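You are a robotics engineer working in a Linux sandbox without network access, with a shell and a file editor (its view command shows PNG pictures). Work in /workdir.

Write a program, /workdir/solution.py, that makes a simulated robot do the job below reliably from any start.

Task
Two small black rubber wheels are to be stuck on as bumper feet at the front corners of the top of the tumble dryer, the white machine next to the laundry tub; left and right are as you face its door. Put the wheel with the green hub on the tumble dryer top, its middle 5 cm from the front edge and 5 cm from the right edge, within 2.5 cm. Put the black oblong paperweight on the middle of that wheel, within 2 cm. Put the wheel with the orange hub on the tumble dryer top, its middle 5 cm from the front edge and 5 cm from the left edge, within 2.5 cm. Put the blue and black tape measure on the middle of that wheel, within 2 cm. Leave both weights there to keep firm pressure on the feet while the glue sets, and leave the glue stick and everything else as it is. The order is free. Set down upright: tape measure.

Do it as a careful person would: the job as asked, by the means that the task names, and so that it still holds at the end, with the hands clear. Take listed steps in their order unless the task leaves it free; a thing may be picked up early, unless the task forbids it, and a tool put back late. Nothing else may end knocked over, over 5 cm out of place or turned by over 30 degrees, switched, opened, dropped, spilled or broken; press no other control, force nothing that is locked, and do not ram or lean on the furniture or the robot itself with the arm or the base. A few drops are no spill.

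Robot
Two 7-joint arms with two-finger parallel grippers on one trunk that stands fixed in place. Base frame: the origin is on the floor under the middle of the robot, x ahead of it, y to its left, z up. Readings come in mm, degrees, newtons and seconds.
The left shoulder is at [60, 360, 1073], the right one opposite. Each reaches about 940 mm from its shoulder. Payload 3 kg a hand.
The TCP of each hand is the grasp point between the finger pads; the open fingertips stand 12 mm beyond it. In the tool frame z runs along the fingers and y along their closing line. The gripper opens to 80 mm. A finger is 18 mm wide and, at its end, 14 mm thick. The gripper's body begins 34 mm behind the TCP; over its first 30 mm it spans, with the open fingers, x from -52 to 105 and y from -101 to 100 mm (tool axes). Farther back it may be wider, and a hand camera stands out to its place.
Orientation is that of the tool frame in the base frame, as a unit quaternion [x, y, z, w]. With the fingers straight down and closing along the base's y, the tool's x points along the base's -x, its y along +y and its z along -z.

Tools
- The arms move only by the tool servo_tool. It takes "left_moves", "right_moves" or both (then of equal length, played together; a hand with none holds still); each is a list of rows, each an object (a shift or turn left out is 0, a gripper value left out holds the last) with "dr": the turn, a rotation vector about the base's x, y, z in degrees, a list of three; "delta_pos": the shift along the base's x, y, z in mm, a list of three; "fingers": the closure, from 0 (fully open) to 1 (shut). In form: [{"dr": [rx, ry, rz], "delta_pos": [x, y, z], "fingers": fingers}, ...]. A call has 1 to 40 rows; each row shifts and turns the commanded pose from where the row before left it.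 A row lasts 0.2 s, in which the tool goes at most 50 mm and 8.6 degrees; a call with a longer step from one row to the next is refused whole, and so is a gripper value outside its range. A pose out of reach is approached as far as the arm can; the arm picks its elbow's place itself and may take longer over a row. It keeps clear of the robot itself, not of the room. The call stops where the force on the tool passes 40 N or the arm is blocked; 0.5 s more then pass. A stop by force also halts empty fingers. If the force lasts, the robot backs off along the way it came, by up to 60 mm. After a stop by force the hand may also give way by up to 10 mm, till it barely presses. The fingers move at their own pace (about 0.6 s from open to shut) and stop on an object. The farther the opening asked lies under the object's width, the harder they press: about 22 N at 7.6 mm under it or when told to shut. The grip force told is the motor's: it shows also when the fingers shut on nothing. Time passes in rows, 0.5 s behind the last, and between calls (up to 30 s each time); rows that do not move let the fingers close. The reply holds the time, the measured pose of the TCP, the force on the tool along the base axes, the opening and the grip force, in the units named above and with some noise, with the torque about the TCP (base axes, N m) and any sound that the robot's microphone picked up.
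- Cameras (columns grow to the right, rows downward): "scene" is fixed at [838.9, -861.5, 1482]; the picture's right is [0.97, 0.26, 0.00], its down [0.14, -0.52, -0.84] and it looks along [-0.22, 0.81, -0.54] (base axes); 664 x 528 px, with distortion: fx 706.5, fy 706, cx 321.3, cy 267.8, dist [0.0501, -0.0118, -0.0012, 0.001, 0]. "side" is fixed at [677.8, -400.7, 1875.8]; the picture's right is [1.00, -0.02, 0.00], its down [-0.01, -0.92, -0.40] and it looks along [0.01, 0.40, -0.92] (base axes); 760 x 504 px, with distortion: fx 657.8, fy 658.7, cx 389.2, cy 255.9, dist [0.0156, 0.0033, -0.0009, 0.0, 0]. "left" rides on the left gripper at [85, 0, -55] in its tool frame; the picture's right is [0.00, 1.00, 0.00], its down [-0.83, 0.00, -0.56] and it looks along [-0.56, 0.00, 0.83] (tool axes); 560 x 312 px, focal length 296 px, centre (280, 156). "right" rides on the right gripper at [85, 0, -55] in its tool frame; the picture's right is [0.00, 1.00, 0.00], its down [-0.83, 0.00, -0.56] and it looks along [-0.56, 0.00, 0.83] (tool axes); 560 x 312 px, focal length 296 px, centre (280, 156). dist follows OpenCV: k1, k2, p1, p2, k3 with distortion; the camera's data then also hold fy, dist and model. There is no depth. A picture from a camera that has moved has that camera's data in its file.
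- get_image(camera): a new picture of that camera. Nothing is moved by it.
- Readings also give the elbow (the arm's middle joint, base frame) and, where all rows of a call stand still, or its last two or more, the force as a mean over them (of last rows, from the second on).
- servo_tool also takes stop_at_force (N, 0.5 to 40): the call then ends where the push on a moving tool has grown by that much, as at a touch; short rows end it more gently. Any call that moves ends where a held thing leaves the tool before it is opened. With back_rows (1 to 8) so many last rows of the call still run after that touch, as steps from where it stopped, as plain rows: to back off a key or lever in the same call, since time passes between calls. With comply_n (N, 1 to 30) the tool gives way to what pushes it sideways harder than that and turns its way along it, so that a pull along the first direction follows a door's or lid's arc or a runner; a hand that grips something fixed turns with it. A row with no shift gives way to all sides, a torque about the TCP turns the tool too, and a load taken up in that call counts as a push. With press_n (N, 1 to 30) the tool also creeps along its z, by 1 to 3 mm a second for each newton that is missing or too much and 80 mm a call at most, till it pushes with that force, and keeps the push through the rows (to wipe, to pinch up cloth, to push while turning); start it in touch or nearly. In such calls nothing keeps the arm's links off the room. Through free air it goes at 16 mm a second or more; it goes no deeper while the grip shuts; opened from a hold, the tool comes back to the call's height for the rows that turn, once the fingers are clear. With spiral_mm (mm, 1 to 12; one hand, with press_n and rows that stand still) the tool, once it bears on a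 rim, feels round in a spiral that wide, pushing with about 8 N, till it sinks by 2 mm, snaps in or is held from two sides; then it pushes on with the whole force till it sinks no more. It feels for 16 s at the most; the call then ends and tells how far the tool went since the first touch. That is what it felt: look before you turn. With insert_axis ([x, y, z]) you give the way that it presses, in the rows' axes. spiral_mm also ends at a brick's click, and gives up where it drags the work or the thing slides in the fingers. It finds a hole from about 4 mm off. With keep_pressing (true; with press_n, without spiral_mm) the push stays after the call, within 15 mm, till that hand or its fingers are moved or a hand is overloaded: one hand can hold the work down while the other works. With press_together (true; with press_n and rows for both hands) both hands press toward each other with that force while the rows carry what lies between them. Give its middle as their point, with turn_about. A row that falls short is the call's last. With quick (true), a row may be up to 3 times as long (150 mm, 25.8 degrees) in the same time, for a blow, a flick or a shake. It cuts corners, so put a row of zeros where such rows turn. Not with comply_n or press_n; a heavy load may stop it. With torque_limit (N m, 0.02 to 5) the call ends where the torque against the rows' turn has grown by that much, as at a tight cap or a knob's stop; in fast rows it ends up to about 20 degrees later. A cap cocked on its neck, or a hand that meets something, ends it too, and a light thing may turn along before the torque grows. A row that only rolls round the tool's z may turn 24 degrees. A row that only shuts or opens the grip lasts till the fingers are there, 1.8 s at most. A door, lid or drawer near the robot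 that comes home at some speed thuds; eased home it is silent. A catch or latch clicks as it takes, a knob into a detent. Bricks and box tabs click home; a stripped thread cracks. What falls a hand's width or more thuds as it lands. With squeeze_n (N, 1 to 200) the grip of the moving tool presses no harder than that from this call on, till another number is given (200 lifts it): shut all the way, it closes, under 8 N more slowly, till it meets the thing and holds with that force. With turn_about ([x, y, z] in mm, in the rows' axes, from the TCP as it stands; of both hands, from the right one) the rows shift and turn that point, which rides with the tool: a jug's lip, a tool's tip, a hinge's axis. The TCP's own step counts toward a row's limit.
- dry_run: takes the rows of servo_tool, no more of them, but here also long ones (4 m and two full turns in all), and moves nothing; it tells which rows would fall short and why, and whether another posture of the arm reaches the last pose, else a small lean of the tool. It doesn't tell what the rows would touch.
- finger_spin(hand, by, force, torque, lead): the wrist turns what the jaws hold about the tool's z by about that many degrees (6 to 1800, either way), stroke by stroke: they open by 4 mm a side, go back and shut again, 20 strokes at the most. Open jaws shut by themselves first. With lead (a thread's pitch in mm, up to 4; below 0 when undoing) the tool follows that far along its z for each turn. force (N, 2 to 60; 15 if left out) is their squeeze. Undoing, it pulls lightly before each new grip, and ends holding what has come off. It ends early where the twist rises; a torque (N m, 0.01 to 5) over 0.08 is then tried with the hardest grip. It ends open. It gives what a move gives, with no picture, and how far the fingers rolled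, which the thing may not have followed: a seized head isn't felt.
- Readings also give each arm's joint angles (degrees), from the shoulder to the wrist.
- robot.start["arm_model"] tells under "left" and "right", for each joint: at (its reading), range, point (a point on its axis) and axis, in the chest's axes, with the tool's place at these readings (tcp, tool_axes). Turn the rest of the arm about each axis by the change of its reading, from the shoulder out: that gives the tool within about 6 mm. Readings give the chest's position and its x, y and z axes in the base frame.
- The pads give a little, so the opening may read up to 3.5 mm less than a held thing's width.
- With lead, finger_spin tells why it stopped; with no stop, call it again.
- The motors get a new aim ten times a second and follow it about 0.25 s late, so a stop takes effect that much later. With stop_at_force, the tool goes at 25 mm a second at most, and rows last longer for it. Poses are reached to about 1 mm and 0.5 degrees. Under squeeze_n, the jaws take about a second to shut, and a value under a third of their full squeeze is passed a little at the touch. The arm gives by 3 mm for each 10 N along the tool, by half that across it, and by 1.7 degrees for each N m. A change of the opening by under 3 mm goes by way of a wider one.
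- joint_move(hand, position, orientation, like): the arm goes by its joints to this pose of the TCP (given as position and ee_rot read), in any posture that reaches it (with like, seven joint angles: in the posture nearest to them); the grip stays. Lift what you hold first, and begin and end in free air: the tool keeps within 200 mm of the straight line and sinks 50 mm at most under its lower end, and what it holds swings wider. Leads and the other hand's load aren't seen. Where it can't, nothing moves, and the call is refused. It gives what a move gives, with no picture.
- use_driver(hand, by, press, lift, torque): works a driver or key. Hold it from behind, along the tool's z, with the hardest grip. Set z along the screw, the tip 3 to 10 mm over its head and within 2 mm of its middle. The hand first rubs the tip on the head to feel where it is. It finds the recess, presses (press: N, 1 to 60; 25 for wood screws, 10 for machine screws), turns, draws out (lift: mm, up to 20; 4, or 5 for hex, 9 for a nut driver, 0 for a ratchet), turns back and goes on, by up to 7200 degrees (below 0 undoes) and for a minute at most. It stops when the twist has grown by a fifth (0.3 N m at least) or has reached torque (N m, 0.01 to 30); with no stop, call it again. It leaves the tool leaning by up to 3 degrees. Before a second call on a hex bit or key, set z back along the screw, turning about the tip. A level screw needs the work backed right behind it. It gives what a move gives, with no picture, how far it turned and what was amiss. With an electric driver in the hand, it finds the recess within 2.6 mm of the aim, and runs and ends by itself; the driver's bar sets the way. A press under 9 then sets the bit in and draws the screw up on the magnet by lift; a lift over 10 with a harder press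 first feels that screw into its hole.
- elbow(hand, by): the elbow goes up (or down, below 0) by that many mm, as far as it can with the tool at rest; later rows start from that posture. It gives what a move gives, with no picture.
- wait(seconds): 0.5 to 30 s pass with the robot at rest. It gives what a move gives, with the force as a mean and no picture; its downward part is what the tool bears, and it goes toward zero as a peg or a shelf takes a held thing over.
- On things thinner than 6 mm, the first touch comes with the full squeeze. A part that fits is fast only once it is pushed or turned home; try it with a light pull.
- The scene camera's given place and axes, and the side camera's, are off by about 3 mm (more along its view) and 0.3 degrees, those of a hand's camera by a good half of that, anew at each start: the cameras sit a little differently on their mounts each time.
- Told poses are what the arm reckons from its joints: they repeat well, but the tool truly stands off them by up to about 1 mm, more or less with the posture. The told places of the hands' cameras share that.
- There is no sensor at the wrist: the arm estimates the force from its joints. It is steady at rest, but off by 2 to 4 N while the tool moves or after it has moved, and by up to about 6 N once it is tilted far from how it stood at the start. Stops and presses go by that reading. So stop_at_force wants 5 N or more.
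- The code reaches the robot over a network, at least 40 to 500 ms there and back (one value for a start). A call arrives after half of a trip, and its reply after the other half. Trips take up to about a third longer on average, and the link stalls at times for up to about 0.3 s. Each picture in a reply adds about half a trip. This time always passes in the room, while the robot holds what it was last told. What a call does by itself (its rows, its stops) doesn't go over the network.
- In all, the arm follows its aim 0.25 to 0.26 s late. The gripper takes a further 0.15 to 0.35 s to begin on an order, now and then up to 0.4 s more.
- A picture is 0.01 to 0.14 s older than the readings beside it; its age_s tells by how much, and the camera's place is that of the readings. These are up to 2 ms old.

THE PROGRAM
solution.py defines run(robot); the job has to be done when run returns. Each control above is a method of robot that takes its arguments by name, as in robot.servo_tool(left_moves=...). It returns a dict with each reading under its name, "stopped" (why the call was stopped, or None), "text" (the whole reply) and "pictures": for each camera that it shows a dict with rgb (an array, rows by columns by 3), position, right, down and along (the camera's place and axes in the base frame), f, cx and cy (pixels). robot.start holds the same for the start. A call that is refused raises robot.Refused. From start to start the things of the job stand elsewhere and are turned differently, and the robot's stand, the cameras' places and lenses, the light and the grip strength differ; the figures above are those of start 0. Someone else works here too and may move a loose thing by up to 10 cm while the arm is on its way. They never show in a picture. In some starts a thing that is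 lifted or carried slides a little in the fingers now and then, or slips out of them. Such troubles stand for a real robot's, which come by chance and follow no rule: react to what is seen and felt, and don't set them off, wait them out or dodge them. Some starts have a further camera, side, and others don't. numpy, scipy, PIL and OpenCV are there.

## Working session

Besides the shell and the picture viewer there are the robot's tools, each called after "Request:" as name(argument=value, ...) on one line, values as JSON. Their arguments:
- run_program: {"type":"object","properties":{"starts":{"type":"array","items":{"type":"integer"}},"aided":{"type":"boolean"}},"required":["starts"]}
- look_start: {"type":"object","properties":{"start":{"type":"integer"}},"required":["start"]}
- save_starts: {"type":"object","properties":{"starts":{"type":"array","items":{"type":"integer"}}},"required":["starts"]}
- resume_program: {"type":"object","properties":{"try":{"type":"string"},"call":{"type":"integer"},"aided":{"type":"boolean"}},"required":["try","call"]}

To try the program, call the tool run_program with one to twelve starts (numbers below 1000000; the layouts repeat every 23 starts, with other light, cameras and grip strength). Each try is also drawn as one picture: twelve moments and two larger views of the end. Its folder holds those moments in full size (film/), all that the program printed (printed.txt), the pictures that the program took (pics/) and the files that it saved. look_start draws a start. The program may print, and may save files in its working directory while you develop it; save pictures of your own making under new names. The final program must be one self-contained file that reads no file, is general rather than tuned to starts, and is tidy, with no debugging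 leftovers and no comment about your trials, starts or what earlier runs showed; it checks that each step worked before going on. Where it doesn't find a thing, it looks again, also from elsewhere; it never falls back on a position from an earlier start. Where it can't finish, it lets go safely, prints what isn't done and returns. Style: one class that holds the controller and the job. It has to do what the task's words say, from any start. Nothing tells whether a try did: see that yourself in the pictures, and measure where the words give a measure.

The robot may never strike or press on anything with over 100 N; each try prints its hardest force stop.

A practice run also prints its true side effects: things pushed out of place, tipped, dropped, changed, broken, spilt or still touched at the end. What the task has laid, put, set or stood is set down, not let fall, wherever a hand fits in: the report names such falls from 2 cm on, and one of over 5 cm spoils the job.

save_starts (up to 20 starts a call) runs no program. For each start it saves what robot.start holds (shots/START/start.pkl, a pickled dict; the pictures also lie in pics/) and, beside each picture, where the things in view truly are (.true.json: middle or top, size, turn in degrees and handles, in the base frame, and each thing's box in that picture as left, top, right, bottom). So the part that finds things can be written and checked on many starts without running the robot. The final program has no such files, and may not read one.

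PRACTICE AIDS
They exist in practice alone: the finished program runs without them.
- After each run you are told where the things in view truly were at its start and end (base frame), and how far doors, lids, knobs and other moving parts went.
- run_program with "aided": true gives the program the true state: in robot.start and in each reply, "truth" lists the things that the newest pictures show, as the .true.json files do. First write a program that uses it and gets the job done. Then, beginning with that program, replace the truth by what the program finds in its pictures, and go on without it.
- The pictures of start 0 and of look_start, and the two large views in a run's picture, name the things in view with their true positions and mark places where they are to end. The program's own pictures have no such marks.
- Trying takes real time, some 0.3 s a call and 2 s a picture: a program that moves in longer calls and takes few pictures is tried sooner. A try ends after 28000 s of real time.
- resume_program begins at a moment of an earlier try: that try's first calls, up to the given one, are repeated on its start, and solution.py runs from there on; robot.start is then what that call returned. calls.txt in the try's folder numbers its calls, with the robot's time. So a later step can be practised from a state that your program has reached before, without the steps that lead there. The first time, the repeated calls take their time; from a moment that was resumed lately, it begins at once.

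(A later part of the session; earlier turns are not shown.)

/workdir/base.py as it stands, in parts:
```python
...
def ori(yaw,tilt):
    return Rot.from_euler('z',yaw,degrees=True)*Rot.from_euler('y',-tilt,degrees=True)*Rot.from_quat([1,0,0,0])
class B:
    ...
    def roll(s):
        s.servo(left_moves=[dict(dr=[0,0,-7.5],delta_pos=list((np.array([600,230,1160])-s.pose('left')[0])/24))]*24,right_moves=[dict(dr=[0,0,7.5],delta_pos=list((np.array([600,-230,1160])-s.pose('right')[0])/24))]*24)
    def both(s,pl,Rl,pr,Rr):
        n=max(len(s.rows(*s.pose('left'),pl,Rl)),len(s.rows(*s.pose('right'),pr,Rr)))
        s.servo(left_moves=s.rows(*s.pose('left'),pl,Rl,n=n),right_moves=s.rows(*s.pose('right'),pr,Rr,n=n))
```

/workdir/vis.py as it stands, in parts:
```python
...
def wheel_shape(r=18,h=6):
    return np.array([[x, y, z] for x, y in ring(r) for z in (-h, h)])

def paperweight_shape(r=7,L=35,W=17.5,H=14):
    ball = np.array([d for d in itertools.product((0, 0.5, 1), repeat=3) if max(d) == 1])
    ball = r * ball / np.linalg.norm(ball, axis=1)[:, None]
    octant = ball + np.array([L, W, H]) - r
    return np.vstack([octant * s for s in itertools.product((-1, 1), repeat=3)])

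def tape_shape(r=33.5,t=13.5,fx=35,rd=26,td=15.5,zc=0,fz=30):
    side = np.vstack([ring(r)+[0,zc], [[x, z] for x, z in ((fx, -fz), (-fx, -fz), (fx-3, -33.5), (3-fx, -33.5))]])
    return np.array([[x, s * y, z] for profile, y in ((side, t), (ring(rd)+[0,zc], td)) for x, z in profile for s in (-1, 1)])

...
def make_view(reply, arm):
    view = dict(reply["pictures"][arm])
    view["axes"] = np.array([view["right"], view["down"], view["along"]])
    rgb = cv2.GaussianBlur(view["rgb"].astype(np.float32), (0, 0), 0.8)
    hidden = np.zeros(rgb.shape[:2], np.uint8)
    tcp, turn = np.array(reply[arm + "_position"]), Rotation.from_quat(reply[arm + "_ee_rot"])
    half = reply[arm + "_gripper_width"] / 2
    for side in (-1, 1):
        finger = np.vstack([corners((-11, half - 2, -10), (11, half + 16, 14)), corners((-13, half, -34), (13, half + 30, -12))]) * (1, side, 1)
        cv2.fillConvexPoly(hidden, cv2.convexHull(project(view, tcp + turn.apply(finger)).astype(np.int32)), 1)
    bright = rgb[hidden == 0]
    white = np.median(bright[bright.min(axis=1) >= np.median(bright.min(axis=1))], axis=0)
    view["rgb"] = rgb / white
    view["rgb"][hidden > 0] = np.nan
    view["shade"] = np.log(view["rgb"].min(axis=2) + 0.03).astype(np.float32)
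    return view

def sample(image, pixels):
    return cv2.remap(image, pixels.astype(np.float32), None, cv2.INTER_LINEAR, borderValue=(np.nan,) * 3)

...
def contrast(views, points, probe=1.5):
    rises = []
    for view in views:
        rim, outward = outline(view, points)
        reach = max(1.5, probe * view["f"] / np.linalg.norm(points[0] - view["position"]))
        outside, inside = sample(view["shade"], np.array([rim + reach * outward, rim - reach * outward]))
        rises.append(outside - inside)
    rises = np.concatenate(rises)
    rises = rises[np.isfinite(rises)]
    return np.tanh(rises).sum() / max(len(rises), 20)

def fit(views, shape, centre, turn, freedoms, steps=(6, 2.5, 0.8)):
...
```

View /workdir/v/a.png

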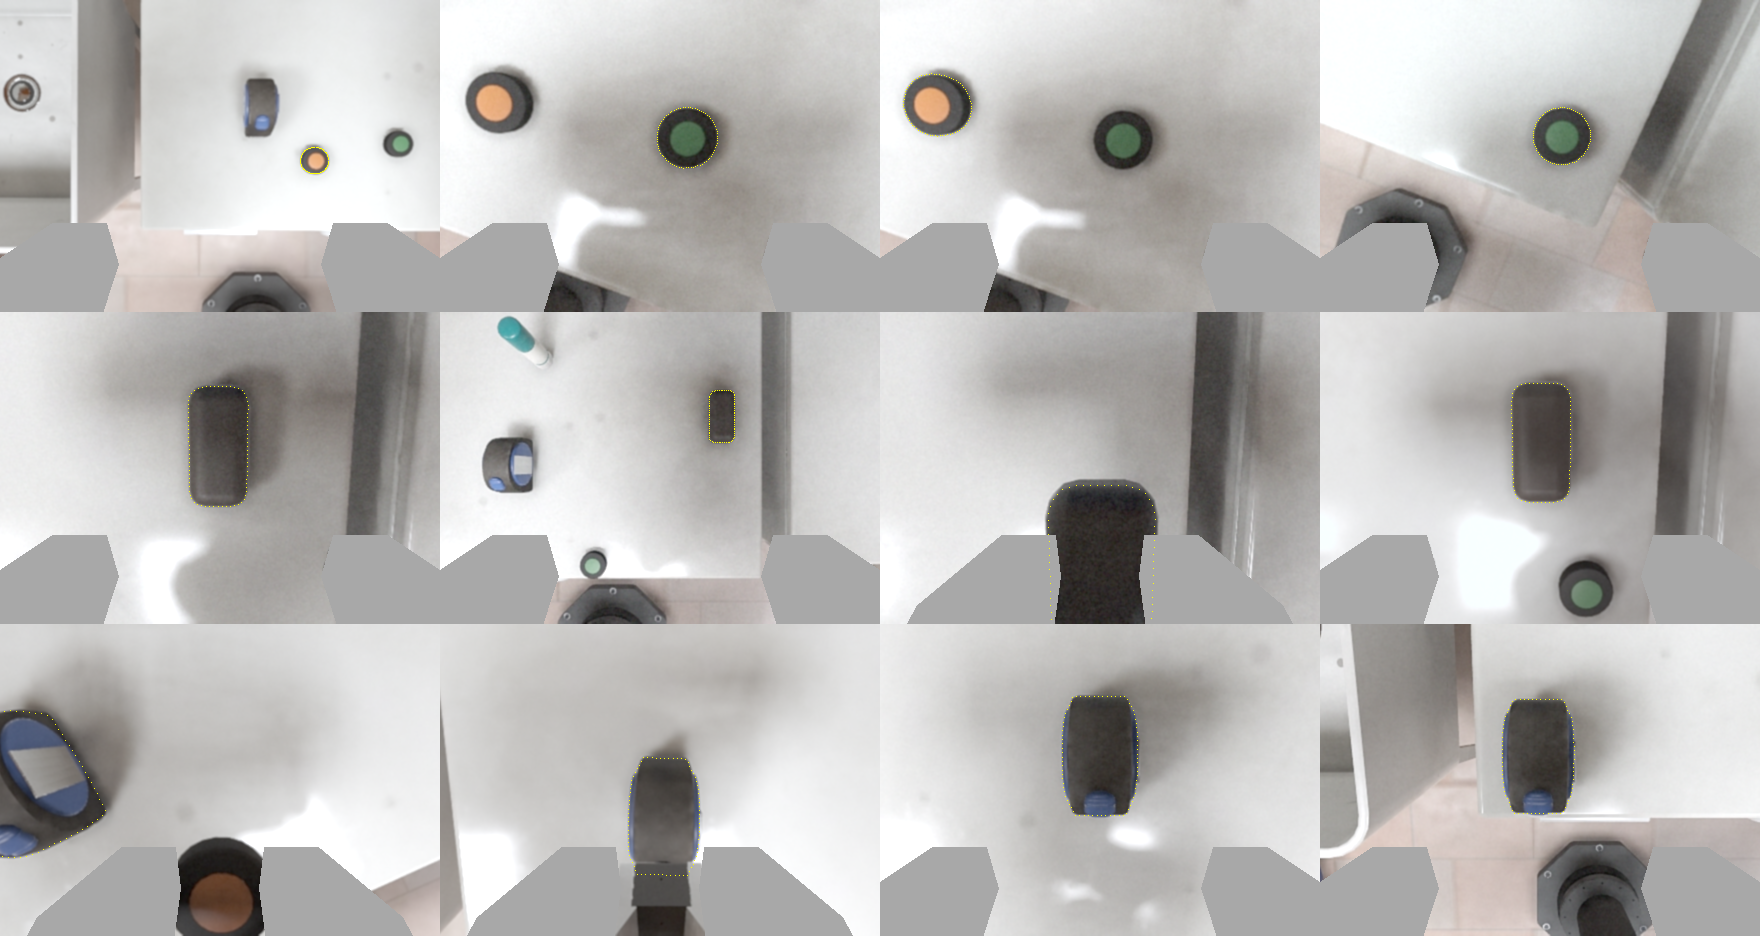

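```bash
cd /workdir; python3 - <<'E'
s=open('vis.py').read()
s=s.replace("""np.log(view["rgb"].min(axis=2) + 0.03).astype(np.float32)""","""view["rgb"].min(axis=2).astype(np.float32)""")
s=s.replace("""        outside, inside = sample(view["shade"], np.array([rim + reach * outward, rim - reach * outward]))
        rises.append(outside - inside)""","""        inside, outside, beyond = sample(view["shade"], rim + np.array([-reach, reach, reach + 3])[:, None, None] * outward)
        rises.append(1.5 * (outside - inside) / (np.maximum(outside, beyond) + 0.1))""")
open('vis.py','w').write(s)
E
python3 t1.py | grep -v "^ [0-9]" | cut -c1-150
cat > t2.py <<'E'
from vis import *
import pickle,time
SH={'toy wheel':wheel_shape(18,5.5),'paperweight':paperweight_shape(9,34.7,17.2,13.5),'tape measure':tape_shape(34.5,15,35,25.5,19.5,0,30.5)}
rng=np.random.default_rng(0)
for run in ('004_start0','004_start10','004_start19','005_start0','006_start0'):
  for name in SH:
    out=[]
    for tag,c,r in pickle.load(open(f'runs/{run}/log.pkl','rb')):
        if c not in('left','right') or tag.split()[0] not in('grip','lift','over','down','start'): continue
        if (' '.join(tag.split()[1:]) or 'tape measure')!=name: continue
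        p=r['pictures'][c];M=np.array([p['right'],p['down'],p['along']]).T@np.array([[0,1,0],[-.827,0,-.562],[-.562,0,.827]]);R=Rotation.from_matrix(M)
        r=dict(r);tcp=r[c+'_position']=p['position']-R.apply([85,0,-55]);r[c+'_ee_rot']=R.as_quat();r[c+'_gripper_width']=34
        v=make_view(r,c)
        t=min([t for t in r['truth'] if t['name']==name],key=lambda t:np.linalg.norm(t['centre']-tcp))
        C=np.array(t['centre'])
        if np.linalg.norm(C-tcp)>35: continue
        y=R.apply([0,1,0]);T=Rotation.from_euler('z',np.arctan2(y[0],-y[1]))
        c0=tcp-[0,0,{'toy wheel':10,'paperweight':4,'tape measure':9}[name]]
        F=[[*v['down'],0,0,0],[*(2*v['along']),0,0,0],[*(0.3*y),0,0,0]]
        c1,T1,sc=fit([v],SH[name],c0,T,F,(8,3,1))
        c2,T2,sc2=fit([v],SH[name],c1,T,F+[[0,0,0,*(2*y)]],(2,1))
        e=T.inv().apply(c1-C);e2=T.inv().apply(c2-C)
        out.append(f"{tag[0]}({e[0]:.0f},{e[2]:.0f}|{sc:.2f} p{np.degrees((T2*T.inv()).as_rotvec()@y):.0f} {sc2-sc:.2f})")
    if out: print(run,name,' '.join(out))
E
python3 t2.py
```

```text
toy wheel 36 [18.2  5.3] -0.7388620972633362
toy wheel 36 [17.9  5. ] -0.6786457300186157
toy wheel 36 [17.7  5.1] -0.6397916674613953
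toy wheel 36 [17.7  5.1] -0.6412045955657959
 off [-0.  -0.3  0. ] [0.8 1.2 0. ] [0.69 0.65 0.62 0.64 0.58 0.58 0.57 0.57 0.71 0.59 0.57 0.57 0.59 0.75
paperweight 14 [ 7.6 33.3 15.9 13.8] -0.6839249730110168
paperweight 14 [ 8.4 33.5 16.2 13.1] -0.6613295674324036
paperweight 14 [ 9.  33.6 16.4 13.1] -0.5861053466796875
paperweight 14 [ 9.2 33.7 16.4 13.2] -0.5867041349411011
 off [-0.2  0.1  0. ] [0.8 0.7 0. ] [0.56 0.55 0.72 0.61 0.6  0.54 0.54 0.42 0.57 0.64 0.57 0.56 0.7  0.63]
tape measure 40 [35.2 15.5 34.8 28.5 18.3 -1.2 30.3] -0.717345118522644
tape measure 40 [35.2 14.5 35.3 24.6 19.7  0.2 29.4] -0.6518152356147766
tape measure 40 [35.1 14.5 35.1 25.4 19.5  0.5 29.5] -0.571616530418396
tape measure 40 [35.1 14.5 35.1 25.2 19.6  0.7 29.1] -0.5759136080741882
 off [-0.1 -0.9  0. ] [0.9 0.9 0. ] [0.55 0.46 0.61 0.59 0.47 0.66 0.63 0.61 0.61 0.72 0.64 0.47 0.49 0.4
004_start0 toy wheel g(5,8|0.47 p29 0.13) l(-2,-6|0.80 p7 0.00) o(11,23|0.39 p1 0.02) d(10,28|0.46 p-11 0.13) g(18,43|0.41 p4 0.03) l(-0,2|0.84 p3 0.00) o(13,20|0.35 p5 0.03) d(7,14|0.50 p10 0.01)
004_start0 paperweight g(-1,4|0.31 p1 0.01) l(-2,-3|0.53 p-0 0.19) o(-3,-4|0.48 p1 0.00) d(-3,-6|0.45 p3 -0.00)
004_start0 tape measure g(3,12|0.30 p5 0.01)
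004_start10 toy wheel g(14,36|0.32 p-12 0.12) l(-2,-4|0.79 p9 -0.00) o(7,12|0.42 p12 0.10) d(1,3|0.63 p1 0.02) g(-2,1|0.62 p7 0.00) l(-3,-3|0.79 p4 0.01) o(14,30|0.25 p51 0.37) d(-1,4|0.59 p-4 0.00)
004_start10 paperweight g(-3,-4|0.40 p3 -0.00) l(-2,1|0.54 p2 0.17) o(-3,-1|0.47 p1 0.00) d(-0,7|0.30 p-1 0.15)
004_start10 tape measure g(-4,13|0.43 p7 0.04) l(-7,-5|0.22 p11 0.54) o(-4,10|0.52 p5 0.01) d(-2,-3|0.46 p5 -0.01)
004_start19 toy wheel g(19,51|0.36 p21 0.11) l(-2,-8|0.80 p3 -0.00) o(19,47|0.25 p-55 0.26) d(12,32|0.43 p-10 0.07) g(7,16|0.43 p12 0.12) l(-6,-4|0.34 p4 0.29) o(26,56|0.30 p37 0.11) d(10,18|0.37 p5 0.06)
004_start19 paperweight g(3,1|0.22 p6 0.01) l(-3,-4|0.53 p-1 0.18) o(-3,-6|0.49 p1 0.00) d(-3,-7|0.47 p3 -0.01)
004_start19 tape measure g(-1,9|0.49 p2 0.02)
005_start0 tape measure l(0,0|0.63 p4 0.00) l(0,1|0.75 p2 0.00) l(0,1|0.63 p2 -0.00) l(-0,1|0.75 p2 0.00) l(-3,3|0.41 p3 0.22) l(-0,1|0.75 p2 0.00) l(-0,3|0.58 p6 0.01) l(-3,1|0.41 p4 0.34) l(-1,1|0.73 p5 0.00) l(-1,1|0.79 p4 0.00) l(-1,3|0.59 p5 0.00) l(-5,-7|0.25 p2 0.50) l(-1,2|0.62 p3 0.00) l(-3,3|0.42 p8 0.33)
006_start0 tape measure s(2,3|0.29 p8 0.13) l(-0,3|0.49 p3 0.00) l(-0,2|0.59 p3 -0.01) l(-1,3|0.62 p1 -0.00) l(0,1|0.72 p2 0.00) l(0,1|0.76 p2 0.00) l(-0,1|0.77 p4 -0.00) s(-1,2|0.58 p1 -0.00) l(-4,14|0.36 p5 0.17) l(-0,2|0.54 p13 -0.04) l(-0,4|0.60 p3 -0.00)
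```

```bash
cd /workdir; cat base.py > solution.py; cat >> solution.py <<'E'
def run(robot):
    b=B(robot); b.roll(); L=[]
    for x,z,t in ((610,1220,36),(720,1200,48)):
        b.both([x,140,z],ori(0,t),[x,-140,z],ori(0,t))
        for a in ('left','right'):
            L.append((a,{**b.last,**robot.get_image(camera=a)}))
    pickle.dump(L,open('survey.pkl','wb'))
E
```

```text
(no output)
```

Request:
run_program(starts=[2,4,9,14,17,18,21,35,53,56])

```text
start 2: the program ran to its end; ended at 9 s after 7 calls; force stops 0; side effects: none; picture: runs/007_start2/film.png
truly, at the start (base frame, mm): toy wheel middle [786.0, -28.0, 856.0], turned 105.0 degrees; tumble dryer top top [903.0, 10.0, 850.0], turned -90.0 degrees; paperweight middle [794.0, -261.0, 864.0], turned -180.0 degrees; toy wheel middle [787.0, 107.0, 856.0], turned 60.0 degrees; tape measure middle [840.0, 165.0, 883.0], turned 180.0 degrees; tumble dryer water tank middle [686.0, 199.0, 768.0], slid to 0.0 (shut 0.0, open 200.0); tumble dryer program dial middle [604.0, 15.0, 776.0], turned to -0.0 degrees (shut 0.0, open 315.0); washing machine soap drawer middle [715.0, -444.0, 770.0], slid to 0.0 (shut 0.0, open 200.0); second left pocket finds cabinet drawer middle [1085.0, -184.0, 1028.0], slid to 0.0 (shut 0.0, open 125.0); second second pocket finds cabinet drawer middle [1085.0, -281.0, 1028.0], slid to 0.0 (shut 0.0, open 125.0); third left pocket finds cabinet drawer middle [1085.0, -184.0, 955.0], slid to 0.0 (shut 0.0, open 125.0); third second pocket finds cabinet drawer middle [1085.0, -281.0, 955.0], slid to 0.0 (shut 0.0, open 125.0)
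truly, at the end (base frame, mm): toy wheel middle [786.0, -28.0, 856.0], turned 105.0 degrees; tumble dryer top top [903.0, 10.0, 850.0], turned -90.0 degrees; paperweight middle [794.0, -261.0, 864.0], turned -180.0 degrees; toy wheel middle [787.0, 107.0, 856.0], turned 60.0 degrees; tape measure middle [840.0, 165.0, 883.0], turned 180.0 degrees; second left pocket finds cabinet drawer middle [1085.0, -184.0, 1028.0], slid to 0.0 (shut 0.0, open 125.0); second second pocket finds cabinet drawer middle [1085.0, -281.0, 1028.0], slid to 0.0 (shut 0.0, open 125.0); tumble dryer water tank middle [686.0, 199.0, 768.0], slid to 0.0 (shut 0.0, open 200.0); third left pocket finds cabinet drawer middle [1085.0, -184.0, 955.0], slid to 0.0 (shut 0.0, open 125.0)
truly, parts that move: tumble dryer water tank slides from 0 (shut) to 200 (open) mm: 0 at the start, 0 to 0 on the way, 0 at the end; tumble dryer program dial turns from 0 (shut) to 315 (open) degrees: -0 at the start, -0 to -0 on the way, -0 at the end; washing machine soap drawer slides from 0 (shut) to 200 (open) mm: 0 at the start, 0 to 0 on the way, 0 at the end; second left pocket finds cabinet drawer slides from 0 (shut) to 125 (open) mm: 0 at the start, 0 to 0 on the way, 0 at the end; second second pocket finds cabinet drawer slides from 0 (shut) to 125 (open) mm: 0 at the start, 0 to 0 on the way, 0 at the end; third left pocket finds cabinet drawer slides from 0 (shut) to 125 (open) mm: 0 at the start, 0 to 0 on the way, 0 at the end; third second pocket finds cabinet drawer slides from 0 (shut) to 125 (open) mm: 0 at the start, 0 to 0 on the way, 0 at the end

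start 4: the program ran to its end; ended at 9 s after 7 calls; force stops 0; side effects: none; picture: runs/007_start4/film.png
truly, at the start (base frame, mm): toy wheel middle [734.0, -70.0, 856.0], turned 5.0 degrees; tumble dryer top top [853.0, 10.0, 850.0], turned -90.0 degrees; paperweight middle [917.0, -11.0, 864.0], turned -180.0 degrees; toy wheel middle [729.0, 108.0, 856.0], turned 18.0 degrees; tape measure middle [845.0, 239.0, 883.0], turned 180.0 degrees; tumble dryer power button middle [562.0, -140.0, 760.0], slid to -0.0 (shut 0.0, open 2.0); tumble dryer start button middle [562.0, -245.0, 760.0], slid to -0.0 (shut 0.0, open 2.0); tumble dryer program dial middle [554.0, 15.0, 776.0], turned to -0.0 degrees (shut 0.0, open 315.0); tumble dryer water tank middle [636.0, 199.0, 768.0], slid to 0.0 (shut 0.0, open 200.0); washing machine soap drawer middle [665.0, -444.0, 770.0], slid to 0.0 (shut 0.0, open 200.0); second left pocket finds cabinet drawer middle [1035.0, -184.0, 1028.0], slid to 0.0 (shut 0.0, open 125.0); top left pocket finds cabinet drawer middle [1035.0, -184.0, 1101.0], slid to 0.0 (shut 0.0, open 125.0)
truly, at the end (base frame, mm): toy wheel middle [734.0, -70.0, 856.0], turned 5.0 degrees; tumble dryer top top [853.0, 10.0, 850.0], turned -90.0 degrees; paperweight middle [917.0, -11.0, 864.0], turned -180.0 degrees; toy wheel middle [729.0, 108.0, 856.0], turned 18.0 degrees; tape measure middle [845.0, 239.0, 883.0], turned 180.0 degrees; top left pocket finds cabinet drawer middle [1035.0, -184.0, 1101.0], slid to 0.0 (shut 0.0, open 125.0); top second pocket finds cabinet drawer middle [1035.0, -281.0, 1101.0], slid to 0.0 (shut 0.0, open 125.0); second left pocket finds cabinet drawer middle [1035.0, -184.0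, 1028.0], slid to 0.0 (shut 0.0, open 125.0); second second pocket finds cabinet drawer middle [1035.0, -281.0, 1028.0], slid to 0.0 (shut 0.0, open 125.0); third left pocket finds cabinet drawer middle [1035.0, -184.0, 955.0], slid to 0.0 (shut 0.0, open 125.0); third second pocket finds cabinet drawer middle [1035.0, -281.0, 955.0], slid to 0.0 (shut 0.0, open 125.0); second third pocket finds cabinet drawer middle [1035.0, -378.0, 1028.0], slid to 0.0 (shut 0.0, open 125.0); glue stick middle [1003.0, 10.0, 898.0], turned 90.0 degrees; tumble dryer water tank middle [636.0, 199.0, 768.0], slid to 0.0 (shut 0.0, open 200.0)
truly, parts that move: tumble dryer power button slides from 0 (shut) to 2 (open) mm: -0 at the start, -0 to -0 on the way, -0 at the end; tumble dryer start button slides from 0 (shut) to 2 (open) mm: -0 at the start, -0 to -0 on the way, -0 at the end; tumble dryer program dial turns from 0 (shut) to 315 (open) degrees: -0 at the start, -0 to -0 on the way, -0 at the end; tumble dryer water tank slides from 0 (shut) to 200 (open) mm: 0 at the start, 0 to 0 on the way, 0 at the end; washing machine soap drawer slides from 0 (shut) to 200 (open) mm: 0 at the start, 0 to 0 on the way, 0 at the end; second left pocket finds cabinet drawer slides from 0 (shut) to 125 (open) mm: 0 at the start, 0 to 0 on the way, 0 at the end; top left pocket finds cabinet drawer slides from 0 (shut) to 125 (open) mm: 0 at the start, 0 to 0 on the way, 0 at the end; top second pocket finds cabinet drawer slides from 0 (shut) to 125 (open) mm: 0 at the start, 0 to 0 on the way, 0 at the end

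start 9: the program ran to its end; ended at 10 s after 7 calls; force stops 0; side effects: none; picture: runs/007_start9/film.png
truly, at the start (base frame, mm): toy wheel middle [723.0, -120.0, 856.0], turned -15.0 degrees; tumble dryer top top [853.0, -40.0, 850.0], turned -90.0 degrees; paperweight middle [903.0, -294.0, 864.0], turned -180.0 degrees; toy wheel middle [707.0, 25.0, 856.0], turned -54.0 degrees; tape measure middle [831.0, 219.0, 883.0], turned 180.0 degrees; tumble dryer start button middle [562.0, -295.0, 760.0], slid to -0.0 (shut 0.0, open 2.0); tumble dryer water tank middle [636.0, 149.0, 768.0], slid to 0.0 (shut 0.0, open 200.0); tumble dryer power button middle [562.0, -190.0, 760.0], slid to -0.0 (shut 0.0, open 2.0); washing machine soap drawer middle [665.0, -494.0, 770.0], slid to 0.0 (shut 0.0, open 200.0); tumble dryer program dial middle [554.0, -35.0, 776.0], turned to -0.0 degrees (shut 0.0, open 315.0); glue stick middle [967.0, -40.0, 898.0], turned 90.0 degrees
truly, at the end (base frame, mm): toy wheel middle [723.0, -120.0, 856.0], turned -15.0 degrees; tumble dryer top top [853.0, -40.0, 850.0], turned -90.0 degrees; paperweight middle [903.0, -294.0, 864.0], turned -180.0 degrees; toy wheel middle [707.0, 25.0, 856.0], turned -54.0 degrees; tape measure middle [831.0, 219.0, 883.0], turned 180.0 degrees; top left pocket finds cabinet drawer middle [1035.0, -234.0, 1101.0], slid to 0.0 (shut 0.0, open 125.0); second left pocket finds cabinet drawer middle [1035.0, -234.0, 1028.0], slid to 0.0 (shut 0.0, open 125.0); top second pocket finds cabinet drawer middle [1035.0, -331.0, 1101.0], slid to 0.0 (shut 0.0, open 125.0); glue stick middle [967.0, -40.0, 898.0], turned 90.0 degrees; second second pocket finds cabinet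 drawer middle [1035.0, -331.0, 1028.0], slid to 0.0 (shut 0.0, open 125.0); third left pocket finds cabinet drawer middle [1035.0, -234.0, 955.0], slid to 0.0 (shut 0.0, open 125.0); tumble dryer plug middle [1130.0, 190.0, 1050.0], turned -90.0 degrees; top third pocket finds cabinet drawer middle [1035.0, -428.0, 1101.0], slid to 0.0 (shut 0.0, open 125.0); tumble dryer water tank middle [636.0, 149.0, 768.0], slid to 0.0 (shut 0.0, open 200.0); third second pocket finds cabinet drawer middle [1035.0, -331.0, 955.0], slid to 0.0 (shut 0.0, open 125.0)
truly, parts that move: tumble dryer start button slides from 0 (shut) to 2 (open) mm: -0 at the start, -0 to -0 on the way, -0 at the end; tumble dryer water tank slides from 0 (shut) to 200 (open) mm: 0 at the start, 0 to 0 on the way, 0 at the end; tumble dryer power button slides from 0 (shut) to 2 (open) mm: -0 at the start, -0 to -0 on the way, -0 at the end; washing machine soap drawer slides from 0 (shut) to 200 (open) mm: 0 at the start, 0 to 0 on the way, 0 at the end; tumble dryer program dial turns from 0 (shut) to 315 (open) degrees: -0 at the start, -0 to -0 on the way, -0 at the end; top left pocket finds cabinet drawer slides from 0 (shut) to 125 (open) mm: 0 at the start, 0 to 0 on the way, 0 at the end; second left pocket finds cabinet drawer slides from 0 (shut) to 125 (open) mm: 0 at the start, 0 to 0 on the way, 0 at the end; top second pocket finds cabinet drawer slides from 0 (shut) to 125 (open) mm: 0 at the start, 0 to 0 on the way, 0 at the end

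start 14: the program ran to its end; ended at 11 s after 7 calls; force stops 0; side effects: none; picture: runs/007_start14/film.png
truly, at the start (base frame, mm): toy wheel middle [734.0, -30.0, 856.0], turned 35.0 degrees; tumble dryer top top [853.0, 10.0, 850.0], turned -90.0 degrees; paperweight middle [748.0, -92.0, 864.0], turned -180.0 degrees; toy wheel middle [738.0, 69.0, 856.0], turned -63.0 degrees; tape measure middle [875.0, 56.0, 883.0], turned 180.0 degrees; tumble dryer power button middle [562.0, -140.0, 760.0], slid to -0.0 (shut 0.0, open 2.0); top left pocket finds cabinet drawer middle [1035.0, -184.0, 1101.0], slid to 0.0 (shut 0.0, open 125.0); second left pocket finds cabinet drawer middle [1035.0, -184.0, 1028.0], slid to 0.0 (shut 0.0, open 125.0); top second pocket finds cabinet drawer middle [1035.0, -281.0, 1101.0], slid to 0.0 (shut 0.0, open 125.0); second second pocket finds cabinet drawer middle [1035.0, -281.0, 1028.0], slid to 0.0 (shut 0.0, open 125.0); tumble dryer program dial middle [554.0, 15.0, 776.0], turned to -0.0 degrees (shut 0.0, open 315.0); tumble dryer water tank middle [636.0, 199.0, 768.0], slid to 0.0 (shut 0.0, open 200.0); third left pocket finds cabinet drawer middle [1035.0, -184.0, 955.0], slid to 0.0 (shut 0.0, open 125.0); washing machine soap drawer middle [665.0, -444.0, 770.0], slid to 0.0 (shut 0.0, open 200.0); third second pocket finds cabinet drawer middle [1035.0, -281.0, 955.0], slid to 0.0 (shut 0.0, open 125.0); top third pocket finds cabinet drawer middle [1035.0, -378.0, 1101.0], slid to 0.0 (shut 0.0, open 125.0)
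truly, at the end (base frame, mm): toy wheel middle [734.0, -30.0, 856.0], turned 35.0 degrees; tumble dryer top top [853.0, 10.0, 850.0], turned -90.0 degrees; paperweight middle [748.0, -92.0, 864.0], turned -180.0 degrees; toy wheel middle [738.0, 69.0, 856.0], turned -63.0 degrees; tape measure middle [875.0, 56.0, 883.0], turned 180.0 degrees; top left pocket finds cabinet drawer middle [1035.0, -184.0, 1101.0], slid to 0.0 (shut 0.0, open 125.0); top second pocket finds cabinet drawer middle [1035.0, -281.0, 1101.0], slid to 0.0 (shut 0.0, open 125.0); second left pocket finds cabinet drawer middle [1035.0, -184.0, 1028.0], slid to 0.0 (shut 0.0, open 125.0); second second pocket finds cabinet drawer middle [1035.0, -281.0, 1028.0], slid to 0.0 (shut 0.0, open 125.0); third left pocket finds cabinet drawer middle [1035.0, -184.0, 955.0], slid to 0.0 (shut 0.0, open 125.0); top third pocket finds cabinet drawer middle [1035.0, -378.0, 1101.0], slid to 0.0 (shut 0.0, open 125.0); third second pocket finds cabinet drawer middle [1035.0, -281.0, 955.0], slid to 0.0 (shut 0.0, open 125.0); second third pocket finds cabinet drawer middle [1035.0, -378.0, 1028.0], slid to 0.0 (shut 0.0, open 125.0); tumble dryer water tank middle [636.0, 199.0, 768.0], slid to 0.0 (shut 0.0, open 200.0); glue stick middle [1018.0, 10.0, 898.0], turned 90.0 degrees; bottom left pocket finds cabinet drawer middle [1035.0, -184.0, 882.0], slid to 0.0 (shut 0.0, open 125.0)
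truly, parts that move: tumble dryer power button slides from 0 (shut) to 2 (open) mm: -0 at the start, -0 to -0 on the way, -0 at the end; top left pocket finds cabinet drawer slides from 0 (shut) to 125 (open) mm: 0 at the start, 0 to 0 on the way, 0 at the end; second left pocket finds cabinet drawer slides from 0 (shut) to 125 (open) mm: 0 at the start, 0 to 0 on the way, 0 at the end; top second pocket finds cabinet drawer slides from 0 (shut) to 125 (open) mm: 0 at the start, 0 to 0 on the way, 0 at the end; second second pocket finds cabinet drawer slides from 0 (shut) to 125 (open) mm: 0 at the start, 0 to 0 on the way, 0 at the end; tumble dryer program dial turns from 0 (shut) to 315 (open) degrees: -0 at the start, -0 to -0 on the way, -0 at the end; tumble dryer water tank slides from 0 (shut) to 200 (open) mm: 0 at the start, 0 to 0 on the way, 0 at the end; third left pocket finds cabinet drawer slides from 0 (shut) to 125 (open) mm: 0 at the start, 0 to 0 on the way, 0 at the end

start 17: the program ran to its end; ended at 10 s after 7 calls; force stops 0; side effects: none; picture: runs/007_start17/film.png
truly, at the start (base frame, mm): toy wheel middle [686.0, -119.0, 856.0], turned -140.0 degrees; tumble dryer top top [953.0, -40.0, 850.0], turned -90.0 degrees; paperweight middle [813.0, -250.0, 864.0], turned -180.0 degrees; toy wheel middle [690.0, 11.0, 856.0], turned -36.0 degrees; tape measure middle [793.0, 127.0, 883.0], turned 180.0 degrees; tumble dryer start button middle [662.0, -295.0, 760.0], slid to -0.0 (shut 0.0, open 2.0); tumble dryer water tank middle [736.0, 149.0, 768.0], slid to 0.0 (shut 0.0, open 200.0); tumble dryer power button middle [662.0, -190.0, 760.0], slid to -0.0 (shut 0.0, open 2.0); tumble dryer program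 dial middle [654.0, -35.0, 776.0], turned to -0.0 degrees (shut 0.0, open 315.0); washing machine soap drawer middle [765.0, -494.0, 770.0], slid to 0.0 (shut 0.0, open 200.0)
truly, at the end (base frame, mm): toy wheel middle [686.0, -119.0, 856.0], turned -140.0 degrees; tumble dryer top top [953.0, -40.0, 850.0], turned -90.0 degrees; paperweight middle [813.0, -250.0, 864.0], turned -180.0 degrees; toy wheel middle [690.0, 11.0, 856.0], turned -36.0 degrees; tape measure middle [793.0, 127.0, 883.0], turned 180.0 degrees; glue stick middle [988.0, -40.0, 898.0], turned 90.0 degrees; tumble dryer water tank middle [736.0, 149.0, 768.0], slid to 0.0 (shut 0.0, open 200.0); top left pocket finds cabinet drawer middle [1135.0, -234.0, 1101.0], slid to 0.0 (shut 0.0, open 125.0); tumble dryer program dial middle [654.0, -35.0, 776.0], turned to -0.0 degrees (shut 0.0, open 315.0)
truly, parts that move: tumble dryer start button slides from 0 (shut) to 2 (open) mm: -0 at the start, -0 to -0 on the way, -0 at the end; tumble dryer water tank slides from 0 (shut) to 200 (open) mm: 0 at the start, 0 to 0 on the way, 0 at the end; tumble dryer power button slides from 0 (shut) to 2 (open) mm: -0 at the start, -0 to -0 on the way, -0 at the end; tumble dryer program dial turns from 0 (shut) to 315 (open) degrees: -0 at the start, -0 to -0 on the way, -0 at the end; washing machine soap drawer slides from 0 (shut) to 200 (open) mm: 0 at the start, 0 to 0 on the way, 0 at the end; top left pocket finds cabinet drawer slides from 0 (shut) to 125 (open) mm: 0 at the start, 0 to 0 on the way, 0 at the end

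start 18: the program ran to its end; ended at 9 s after 7 calls; force stops 0; side effects: none; picture: runs/007_start18/film.png
truly, at the start (base frame, mm): toy wheel middle [861.0, -160.0, 856.0], turned 40.0 degrees; tumble dryer top top [903.0, -90.0, 850.0], turned -90.0 degrees; paperweight middle [889.0, -369.0, 864.0], turned -180.0 degrees; toy wheel middle [854.0, -32.0, 856.0], turned 156.0 degrees; tape measure middle [762.0, -58.0, 883.0], turned 180.0 degrees; tumble dryer power button middle [612.0, -240.0, 760.0], slid to -0.0 (shut 0.0, open 2.0); tumble dryer start button middle [612.0, -345.0, 760.0], slid to -0.0 (shut 0.0, open 2.0); tumble dryer water tank middle [686.0, 98.0, 768.0], slid to 0.0 (shut 0.0, open 200.0); tumble dryer program dial middle [604.0, -85.0, 776.0], turned to -0.0 degrees (shut 0.0, open 315.0); washing machine soap drawer middle [715.0, -544.0, 770.0], slid to 0.0 (shut 0.0, open 200.0)
truly, at the end (base frame, mm): toy wheel middle [861.0, -160.0, 856.0], turned 40.0 degrees; tumble dryer top top [903.0, -90.0, 850.0], turned -90.0 degrees; paperweight middle [889.0, -369.0, 864.0], turned -180.0 degrees; toy wheel middle [854.0, -32.0, 856.0], turned 156.0 degrees; tape measure middle [762.0, -58.0, 883.0], turned 180.0 degrees; top left pocket finds cabinet drawer middle [1085.0, -285.0, 1101.0], slid to 0.0 (shut 0.0, open 125.0); second left pocket finds cabinet drawer middle [1085.0, -285.0, 1028.0], slid to 0.0 (shut 0.0, open 125.0); tumble dryer water tank middle [686.0, 98.0, 768.0], slid to 0.0 (shut 0.0, open 200.0); tumble dryer program dial middle [604.0, -85.0, 776.0], turned to -0.0 degrees (shut 0.0, open 315.0)
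truly, parts that move: tumble dryer power button slides from 0 (shut) to 2 (open) mm: -0 at the start, -0 to -0 on the way, -0 at the end; tumble dryer start button slides from 0 (shut) to 2 (open) mm: -0 at the start, -0 to -0 on the way, -0 at the end; tumble dryer water tank slides from 0 (shut) to 200 (open) mm: 0 at the start, 0 to 0 on the way, 0 at the end; tumble dryer program dial turns from 0 (shut) to 315 (open) degrees: -0 at the start, -0 to -0 on the way, -0 at the end; washing machine soap drawer slides from 0 (shut) to 200 (open) mm: 0 at the start, 0 to 0 on the way, 0 at the end; top left pocket finds cabinet drawer slides from 0 (shut) to 125 (open) mm: 0 at the start, 0 to 0 on the way, 0 at the end; second left pocket finds cabinet drawer slides from 0 (shut) to 125 (open) mm: 0 at the start, 0 to 0 on the way, 0 at the end

start 21: the program ran to its end; ended at 11 s after 7 calls; force stops 0; side effects: none; picture: runs/007_start21/film.png
truly, at the start (base frame, mm): toy wheel middle [725.0, -85.0, 856.0], turned -25.0 degrees; tumble dryer top top [903.0, -40.0, 850.0], turned -90.0 degrees; paperweight middle [884.0, -84.0, 864.0], turned -180.0 degrees; toy wheel middle [717.0, 34.0, 856.0], turned -93.0 degrees; tape measure middle [655.0, 141.0, 883.0], turned 180.0 degrees; tumble dryer power button middle [612.0, -190.0, 760.0], slid to -0.0 (shut 0.0, open 2.0); tumble dryer water tank middle [686.0, 149.0, 768.0], slid to 0.0 (shut 0.0, open 200.0); tumble dryer start button middle [612.0, -295.0, 760.0], slid to -0.0 (shut 0.0, open 2.0); tumble dryer program dial middle [604.0, -35.0, 776.0], turned to -0.0 degrees (shut 0.0, open 315.0)
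truly, at the end (base frame, mm): toy wheel middle [725.0, -85.0, 856.0], turned -25.0 degrees; tumble dryer top top [903.0, -40.0, 850.0], turned -90.0 degrees; paperweight middle [884.0, -84.0, 864.0], turned -180.0 degrees; toy wheel middle [717.0, 34.0, 856.0], turned -93.0 degrees; tape measure middle [655.0, 141.0, 883.0], turned 180.0 degrees; second left pocket finds cabinet drawer middle [1085.0, -234.0, 1028.0], slid to 0.0 (shut 0.0, open 125.0); tumble dryer water tank middle [686.0, 149.0, 768.0], slid to 0.0 (shut 0.0, open 200.0); glue stick middle [1017.0, -40.0, 898.0], turned 90.0 degrees; second second pocket finds cabinet drawer middle [1085.0, -331.0, 1028.0], slid to 0.0 (shut 0.0, open 125.0)
truly, parts that move: tumble dryer power button slides from 0 (shut) to 2 (open) mm: -0 at the start, -0 to -0 on the way, -0 at the end; tumble dryer water tank slides from 0 (shut) to 200 (open) mm: 0 at the start, 0 to 0 on the way, 0 at the end; tumble dryer start button slides from 0 (shut) to 2 (open) mm: -0 at the start, -0 to -0 on the way, -0 at the end; tumble dryer program dial turns from 0 (shut) to 315 (open) degrees: -0 at the start, -0 to -0 on the way, -0 at the end; second left pocket finds cabinet drawer slides from 0 (shut) to 125 (open) mm: 0 at the start, 0 to 0 on the way, 0 at the end; second second pocket finds cabinet drawer slides from 0 (shut) to 125 (open) mm: 0 at the start, 0 to 0 on the way, 0 at the end

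start 35: the program ran to its end; ended at 9 s after 7 calls; force stops 0; side effects: none; picture: runs/007_start35/film.png
truly, at the start (base frame, mm): toy wheel middle [693.0, -97.0, 856.0], turned 117.0 degrees; tumble dryer top top [853.0, -40.0, 850.0], turned -90.0 degrees; paperweight middle [786.0, -53.0, 864.0], turned -180.0 degrees; toy wheel middle [677.0, 21.0, 856.0], turned -60.0 degrees; tape measure middle [934.0, 223.0, 883.0], turned 180.0 degrees; tumble dryer water tank middle [636.0, 149.0, 768.0], slid to 0.0 (shut 0.0, open 200.0); tumble dryer program dial middle [554.0, -35.0, 776.0], turned to -0.0 degrees (shut 0.0, open 315.0); top left pocket finds cabinet drawer middle [1035.0, -234.0, 1101.0], slid to 0.0 (shut 0.0, open 125.0); second left pocket finds cabinet drawer middle [1035.0, -234.0, 1028.0], slid to 0.0 (shut 0.0, open 125.0); glue stick middle [960.0, -40.0, 898.0], turned 90.0 degrees; top second pocket finds cabinet drawer middle [1035.0, -331.0, 1101.0], slid to 0.0 (shut 0.0, open 125.0); washing machine soap drawer middle [665.0, -494.0, 770.0], slid to 0.0 (shut 0.0, open 200.0); second second pocket finds cabinet drawer middle [1035.0, -331.0, 1028.0], slid to 0.0 (shut 0.0, open 125.0); third left pocket finds cabinet drawer middle [1035.0, -234.0, 955.0], slid to 0.0 (shut 0.0, open 125.0)
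truly, at the end (base frame, mm): toy wheel middle [693.0, -97.0, 856.0], turned 117.0 degrees; tumble dryer top top [853.0, -40.0, 850.0], turned -90.0 degrees; paperweight middle [786.0, -53.0, 864.0], turned -180.0 degrees; toy wheel middle [677.0, 21.0, 856.0], turned -60.0 degrees; tape measure middle [934.0, 223.0, 883.0], turned 180.0 degrees; top left pocket finds cabinet drawer middle [1035.0, -234.0, 1101.0], slid to 0.0 (shut 0.0, open 125.0); second left pocket finds cabinet drawer middle [1035.0, -234.0, 1028.0], slid to 0.0 (shut 0.0, open 125.0); top second pocket finds cabinet drawer middle [1035.0, -331.0, 1101.0], slid to 0.0 (shut 0.0, open 125.0); glue stick middle [960.0, -40.0, 898.0], turned 90.0 degrees; second second pocket finds cabinet drawer middle [1035.0, -331.0, 1028.0], slid to 0.0 (shut 0.0, open 125.0); third left pocket finds cabinet drawer middle [1035.0, -234.0, 955.0], slid to 0.0 (shut 0.0, open 125.0); tumble dryer water tank middle [636.0, 149.0, 768.0], slid to 0.0 (shut 0.0, open 200.0); third second pocket finds cabinet drawer middle [1035.0, -331.0, 955.0], slid to 0.0 (shut 0.0, open 125.0)
truly, parts that move: tumble dryer water tank slides from 0 (shut) to 200 (open) mm: 0 at the start, 0 to 0 on the way, 0 at the end; tumble dryer program dial turns from 0 (shut) to 315 (open) degrees: -0 at the start, -0 to -0 on the way, -0 at the end; top left pocket finds cabinet drawer slides from 0 (shut) to 125 (open) mm: 0 at the start, 0 to 0 on the way, 0 at the end; second left pocket finds cabinet drawer slides from 0 (shut) to 125 (open) mm: 0 at the start, 0 to 0 on the way, 0 at the end; top second pocket finds cabinet drawer slides from 0 (shut) to 125 (open) mm: 0 at the start, 0 to 0 on the way, 0 at the end; washing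 machine soap drawer slides from 0 (shut) to 200 (open) mm: 0 at the start, 0 to 0 on the way, 0 at the end; second second pocket finds cabinet drawer slides from 0 (shut) to 125 (open) mm: 0 at the start, 0 to 0 on the way, 0 at the end; third left pocket finds cabinet drawer slides from 0 (shut) to 125 (open) mm: 0 at the start, 0 to 0 on the way, 0 at the end

start 53: the program ran to its end; ended at 10 s after 7 calls; force stops 0; side effects: none; picture: runs/007_start53/film.png
truly, at the start (base frame, mm): toy wheel middle [702.0, -130.0, 856.0], turned -8.0 degrees; tumble dryer top top [953.0, -90.0, 850.0], turned -90.0 degrees; paperweight middle [738.0, -278.0, 864.0], turned -180.0 degrees; toy wheel middle [692.0, -3.0, 856.0], turned 115.0 degrees; tape measure middle [862.0, 137.0, 883.0], turned 180.0 degrees; tumble dryer water tank middle [736.0, 98.0, 768.0], slid to 0.0 (shut 0.0, open 200.0); tumble dryer program dial middle [654.0, -85.0, 776.0], turned to -0.0 degrees (shut 0.0, open 315.0); tumble dryer start button middle [662.0, -345.0, 760.0], slid to -0.0 (shut 0.0, open 2.0); tumble dryer power button middle [662.0, -240.0, 760.0], slid to -0.0 (shut 0.0, open 2.0)
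truly, at the end (base frame, mm): toy wheel middle [702.0, -130.0, 856.0], turned -8.0 degrees; tumble dryer top top [953.0, -90.0, 850.0], turned -90.0 degrees; paperweight middle [738.0, -278.0, 864.0], turned -180.0 degrees; toy wheel middle [692.0, -3.0, 856.0], turned 115.0 degrees; tape measure middle [862.0, 137.0, 883.0], turned 180.0 degrees; glue stick middle [960.0, -90.0, 898.0], turned 90.0 degrees; tumble dryer program dial middle [654.0, -85.0, 776.0], turned to -0.0 degrees (shut 0.0, open 315.0); tumble dryer water tank middle [736.0, 98.0, 768.0], slid to 0.0 (shut 0.0, open 200.0)
truly, parts that move: tumble dryer water tank slides from 0 (shut) to 200 (open) mm: 0 at the start, 0 to 0 on the way, 0 at the end; tumble dryer program dial turns from 0 (shut) to 315 (open) degrees: -0 at the start, -0 to -0 on the way, -0 at the end; tumble dryer start button slides from 0 (shut) to 2 (open) mm: -0 at the start, -0 to -0 on the way, -0 at the end; tumble dryer power button slides from 0 (shut) to 2 (open) mm: -0 at the start, -0 to -0 on the way, -0 at the end

start 56: the program ran to its end; ended at 11 s after 7 calls; force stops 0; side effects: none; picture: runs/007_start56/film.png
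truly, at the start (base frame, mm): toy wheel middle [589.0, -109.0, 856.0], turned 50.0 degrees; tumble dryer top top [853.0, -40.0, 850.0], turned -90.0 degrees; paperweight middle [787.0, -280.0, 864.0], turned -180.0 degrees; toy wheel middle [594.0, 25.0, 856.0], turned 45.0 degrees; tape measure middle [723.0, -9.0, 883.0], turned 180.0 degrees; tumble dryer start button middle [562.0, -295.0, 760.0], slid to -0.0 (shut 0.0, open 2.0); tumble dryer water tank middle [636.0, 149.0, 768.0], slid to 0.0 (shut 0.0, open 200.0); tumble dryer power button middle [562.0, -190.0, 760.0], slid to -0.0 (shut 0.0, open 2.0); top second pocket finds cabinet drawer middle [1035.0, -331.0, 1101.0], slid to 0.0 (shut 0.0, open 125.0); washing machine soap drawer middle [665.0, -494.0, 770.0], slid to 0.0 (shut 0.0, open 200.0); top left pocket finds cabinet drawer middle [1035.0, -234.0, 1101.0], slid to 0.0 (shut 0.0, open 125.0); tumble dryer program dial middle [554.0, -35.0, 776.0], turned to -0.0 degrees (shut 0.0, open 315.0); second second pocket finds cabinet drawer middle [1035.0, -331.0, 1028.0], slid to 0.0 (shut 0.0, open 125.0); top third pocket finds cabinet drawer middle [1035.0, -428.0, 1101.0], slid to 0.0 (shut 0.0, open 125.0); second left pocket finds cabinet drawer middle [1035.0, -234.0, 1028.0], slid to 0.0 (shut 0.0, open 125.0); glue stick middle [867.0, -40.0, 898.0], turned 90.0 degrees
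truly, at the end (base frame, mm): toy wheel middle [589.0, -109.0, 856.0], turned 50.0 degrees; tumble dryer top top [853.0, -40.0, 850.0], turned -90.0 degrees; paperweight middle [787.0, -280.0, 864.0], turned -180.0 degrees; toy wheel middle [594.0, 25.0, 856.0], turned 45.0 degrees; tape measure middle [723.0, -9.0, 883.0], turned 180.0 degrees; top left pocket finds cabinet drawer middle [1035.0, -234.0, 1101.0], slid to 0.0 (shut 0.0, open 125.0); glue stick middle [867.0, -40.0, 898.0], turned 90.0 degrees; second left pocket finds cabinet drawer middle [1035.0, -234.0, 1028.0], slid to 0.0 (shut 0.0, open 125.0); top second pocket finds cabinet drawer middle [1035.0, -331.0, 1101.0], slid to 0.0 (shut 0.0, open 125.0); second second pocket finds cabinet drawer middle [1035.0, -331.0, 1028.0], slid to 0.0 (shut 0.0, open 125.0); third left pocket finds cabinet drawer middle [1035.0, -234.0, 955.0], slid to 0.0 (shut 0.0, open 125.0); tumble dryer plug middle [1130.0, 190.0, 1050.0], turned -90.0 degrees; top third pocket finds cabinet drawer middle [1035.0, -428.0, 1101.0], slid to 0.0 (shut 0.0, open 125.0); tumble dryer water tank middle [636.0, 149.0, 768.0], slid to 0.0 (shut 0.0, open 200.0); third second pocket finds cabinet drawer middle [1035.0, -331.0, 955.0], slid to 0.0 (shut 0.0, open 125.0)
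truly, parts that move: tumble dryer start button slides from 0 (shut) to 2 (open) mm: -0 at the start, -0 to -0 on the way, -0 at the end; tumble dryer water tank slides from 0 (shut) to 200 (open) mm: 0 at the start, 0 to 0 on the way, 0 at the end; tumble dryer power button slides from 0 (shut) to 2 (open) mm: -0 at the start, -0 to -0 on the way, -0 at the end; top second pocket finds cabinet drawer slides from 0 (shut) to 125 (open) mm: 0 at the start, 0 to 0 on the way, 0 at the end; washing machine soap drawer slides from 0 (shut) to 200 (open) mm: 0 at the start, 0 to 0 on the way, 0 at the end; top left pocket finds cabinet drawer slides from 0 (shut) to 125 (open) mm: 0 at the start, 0 to 0 on the way, 0 at the end; tumble dryer program dial turns from 0 (shut) to 315 (open) degrees: -0 at the start, -0 to -0 on the way, -0 at the end; second second pocket finds cabinet drawer slides from 0 (shut) to 125 (open) mm: 0 at the start, 0 to 0 on the way, 0 at the end
```

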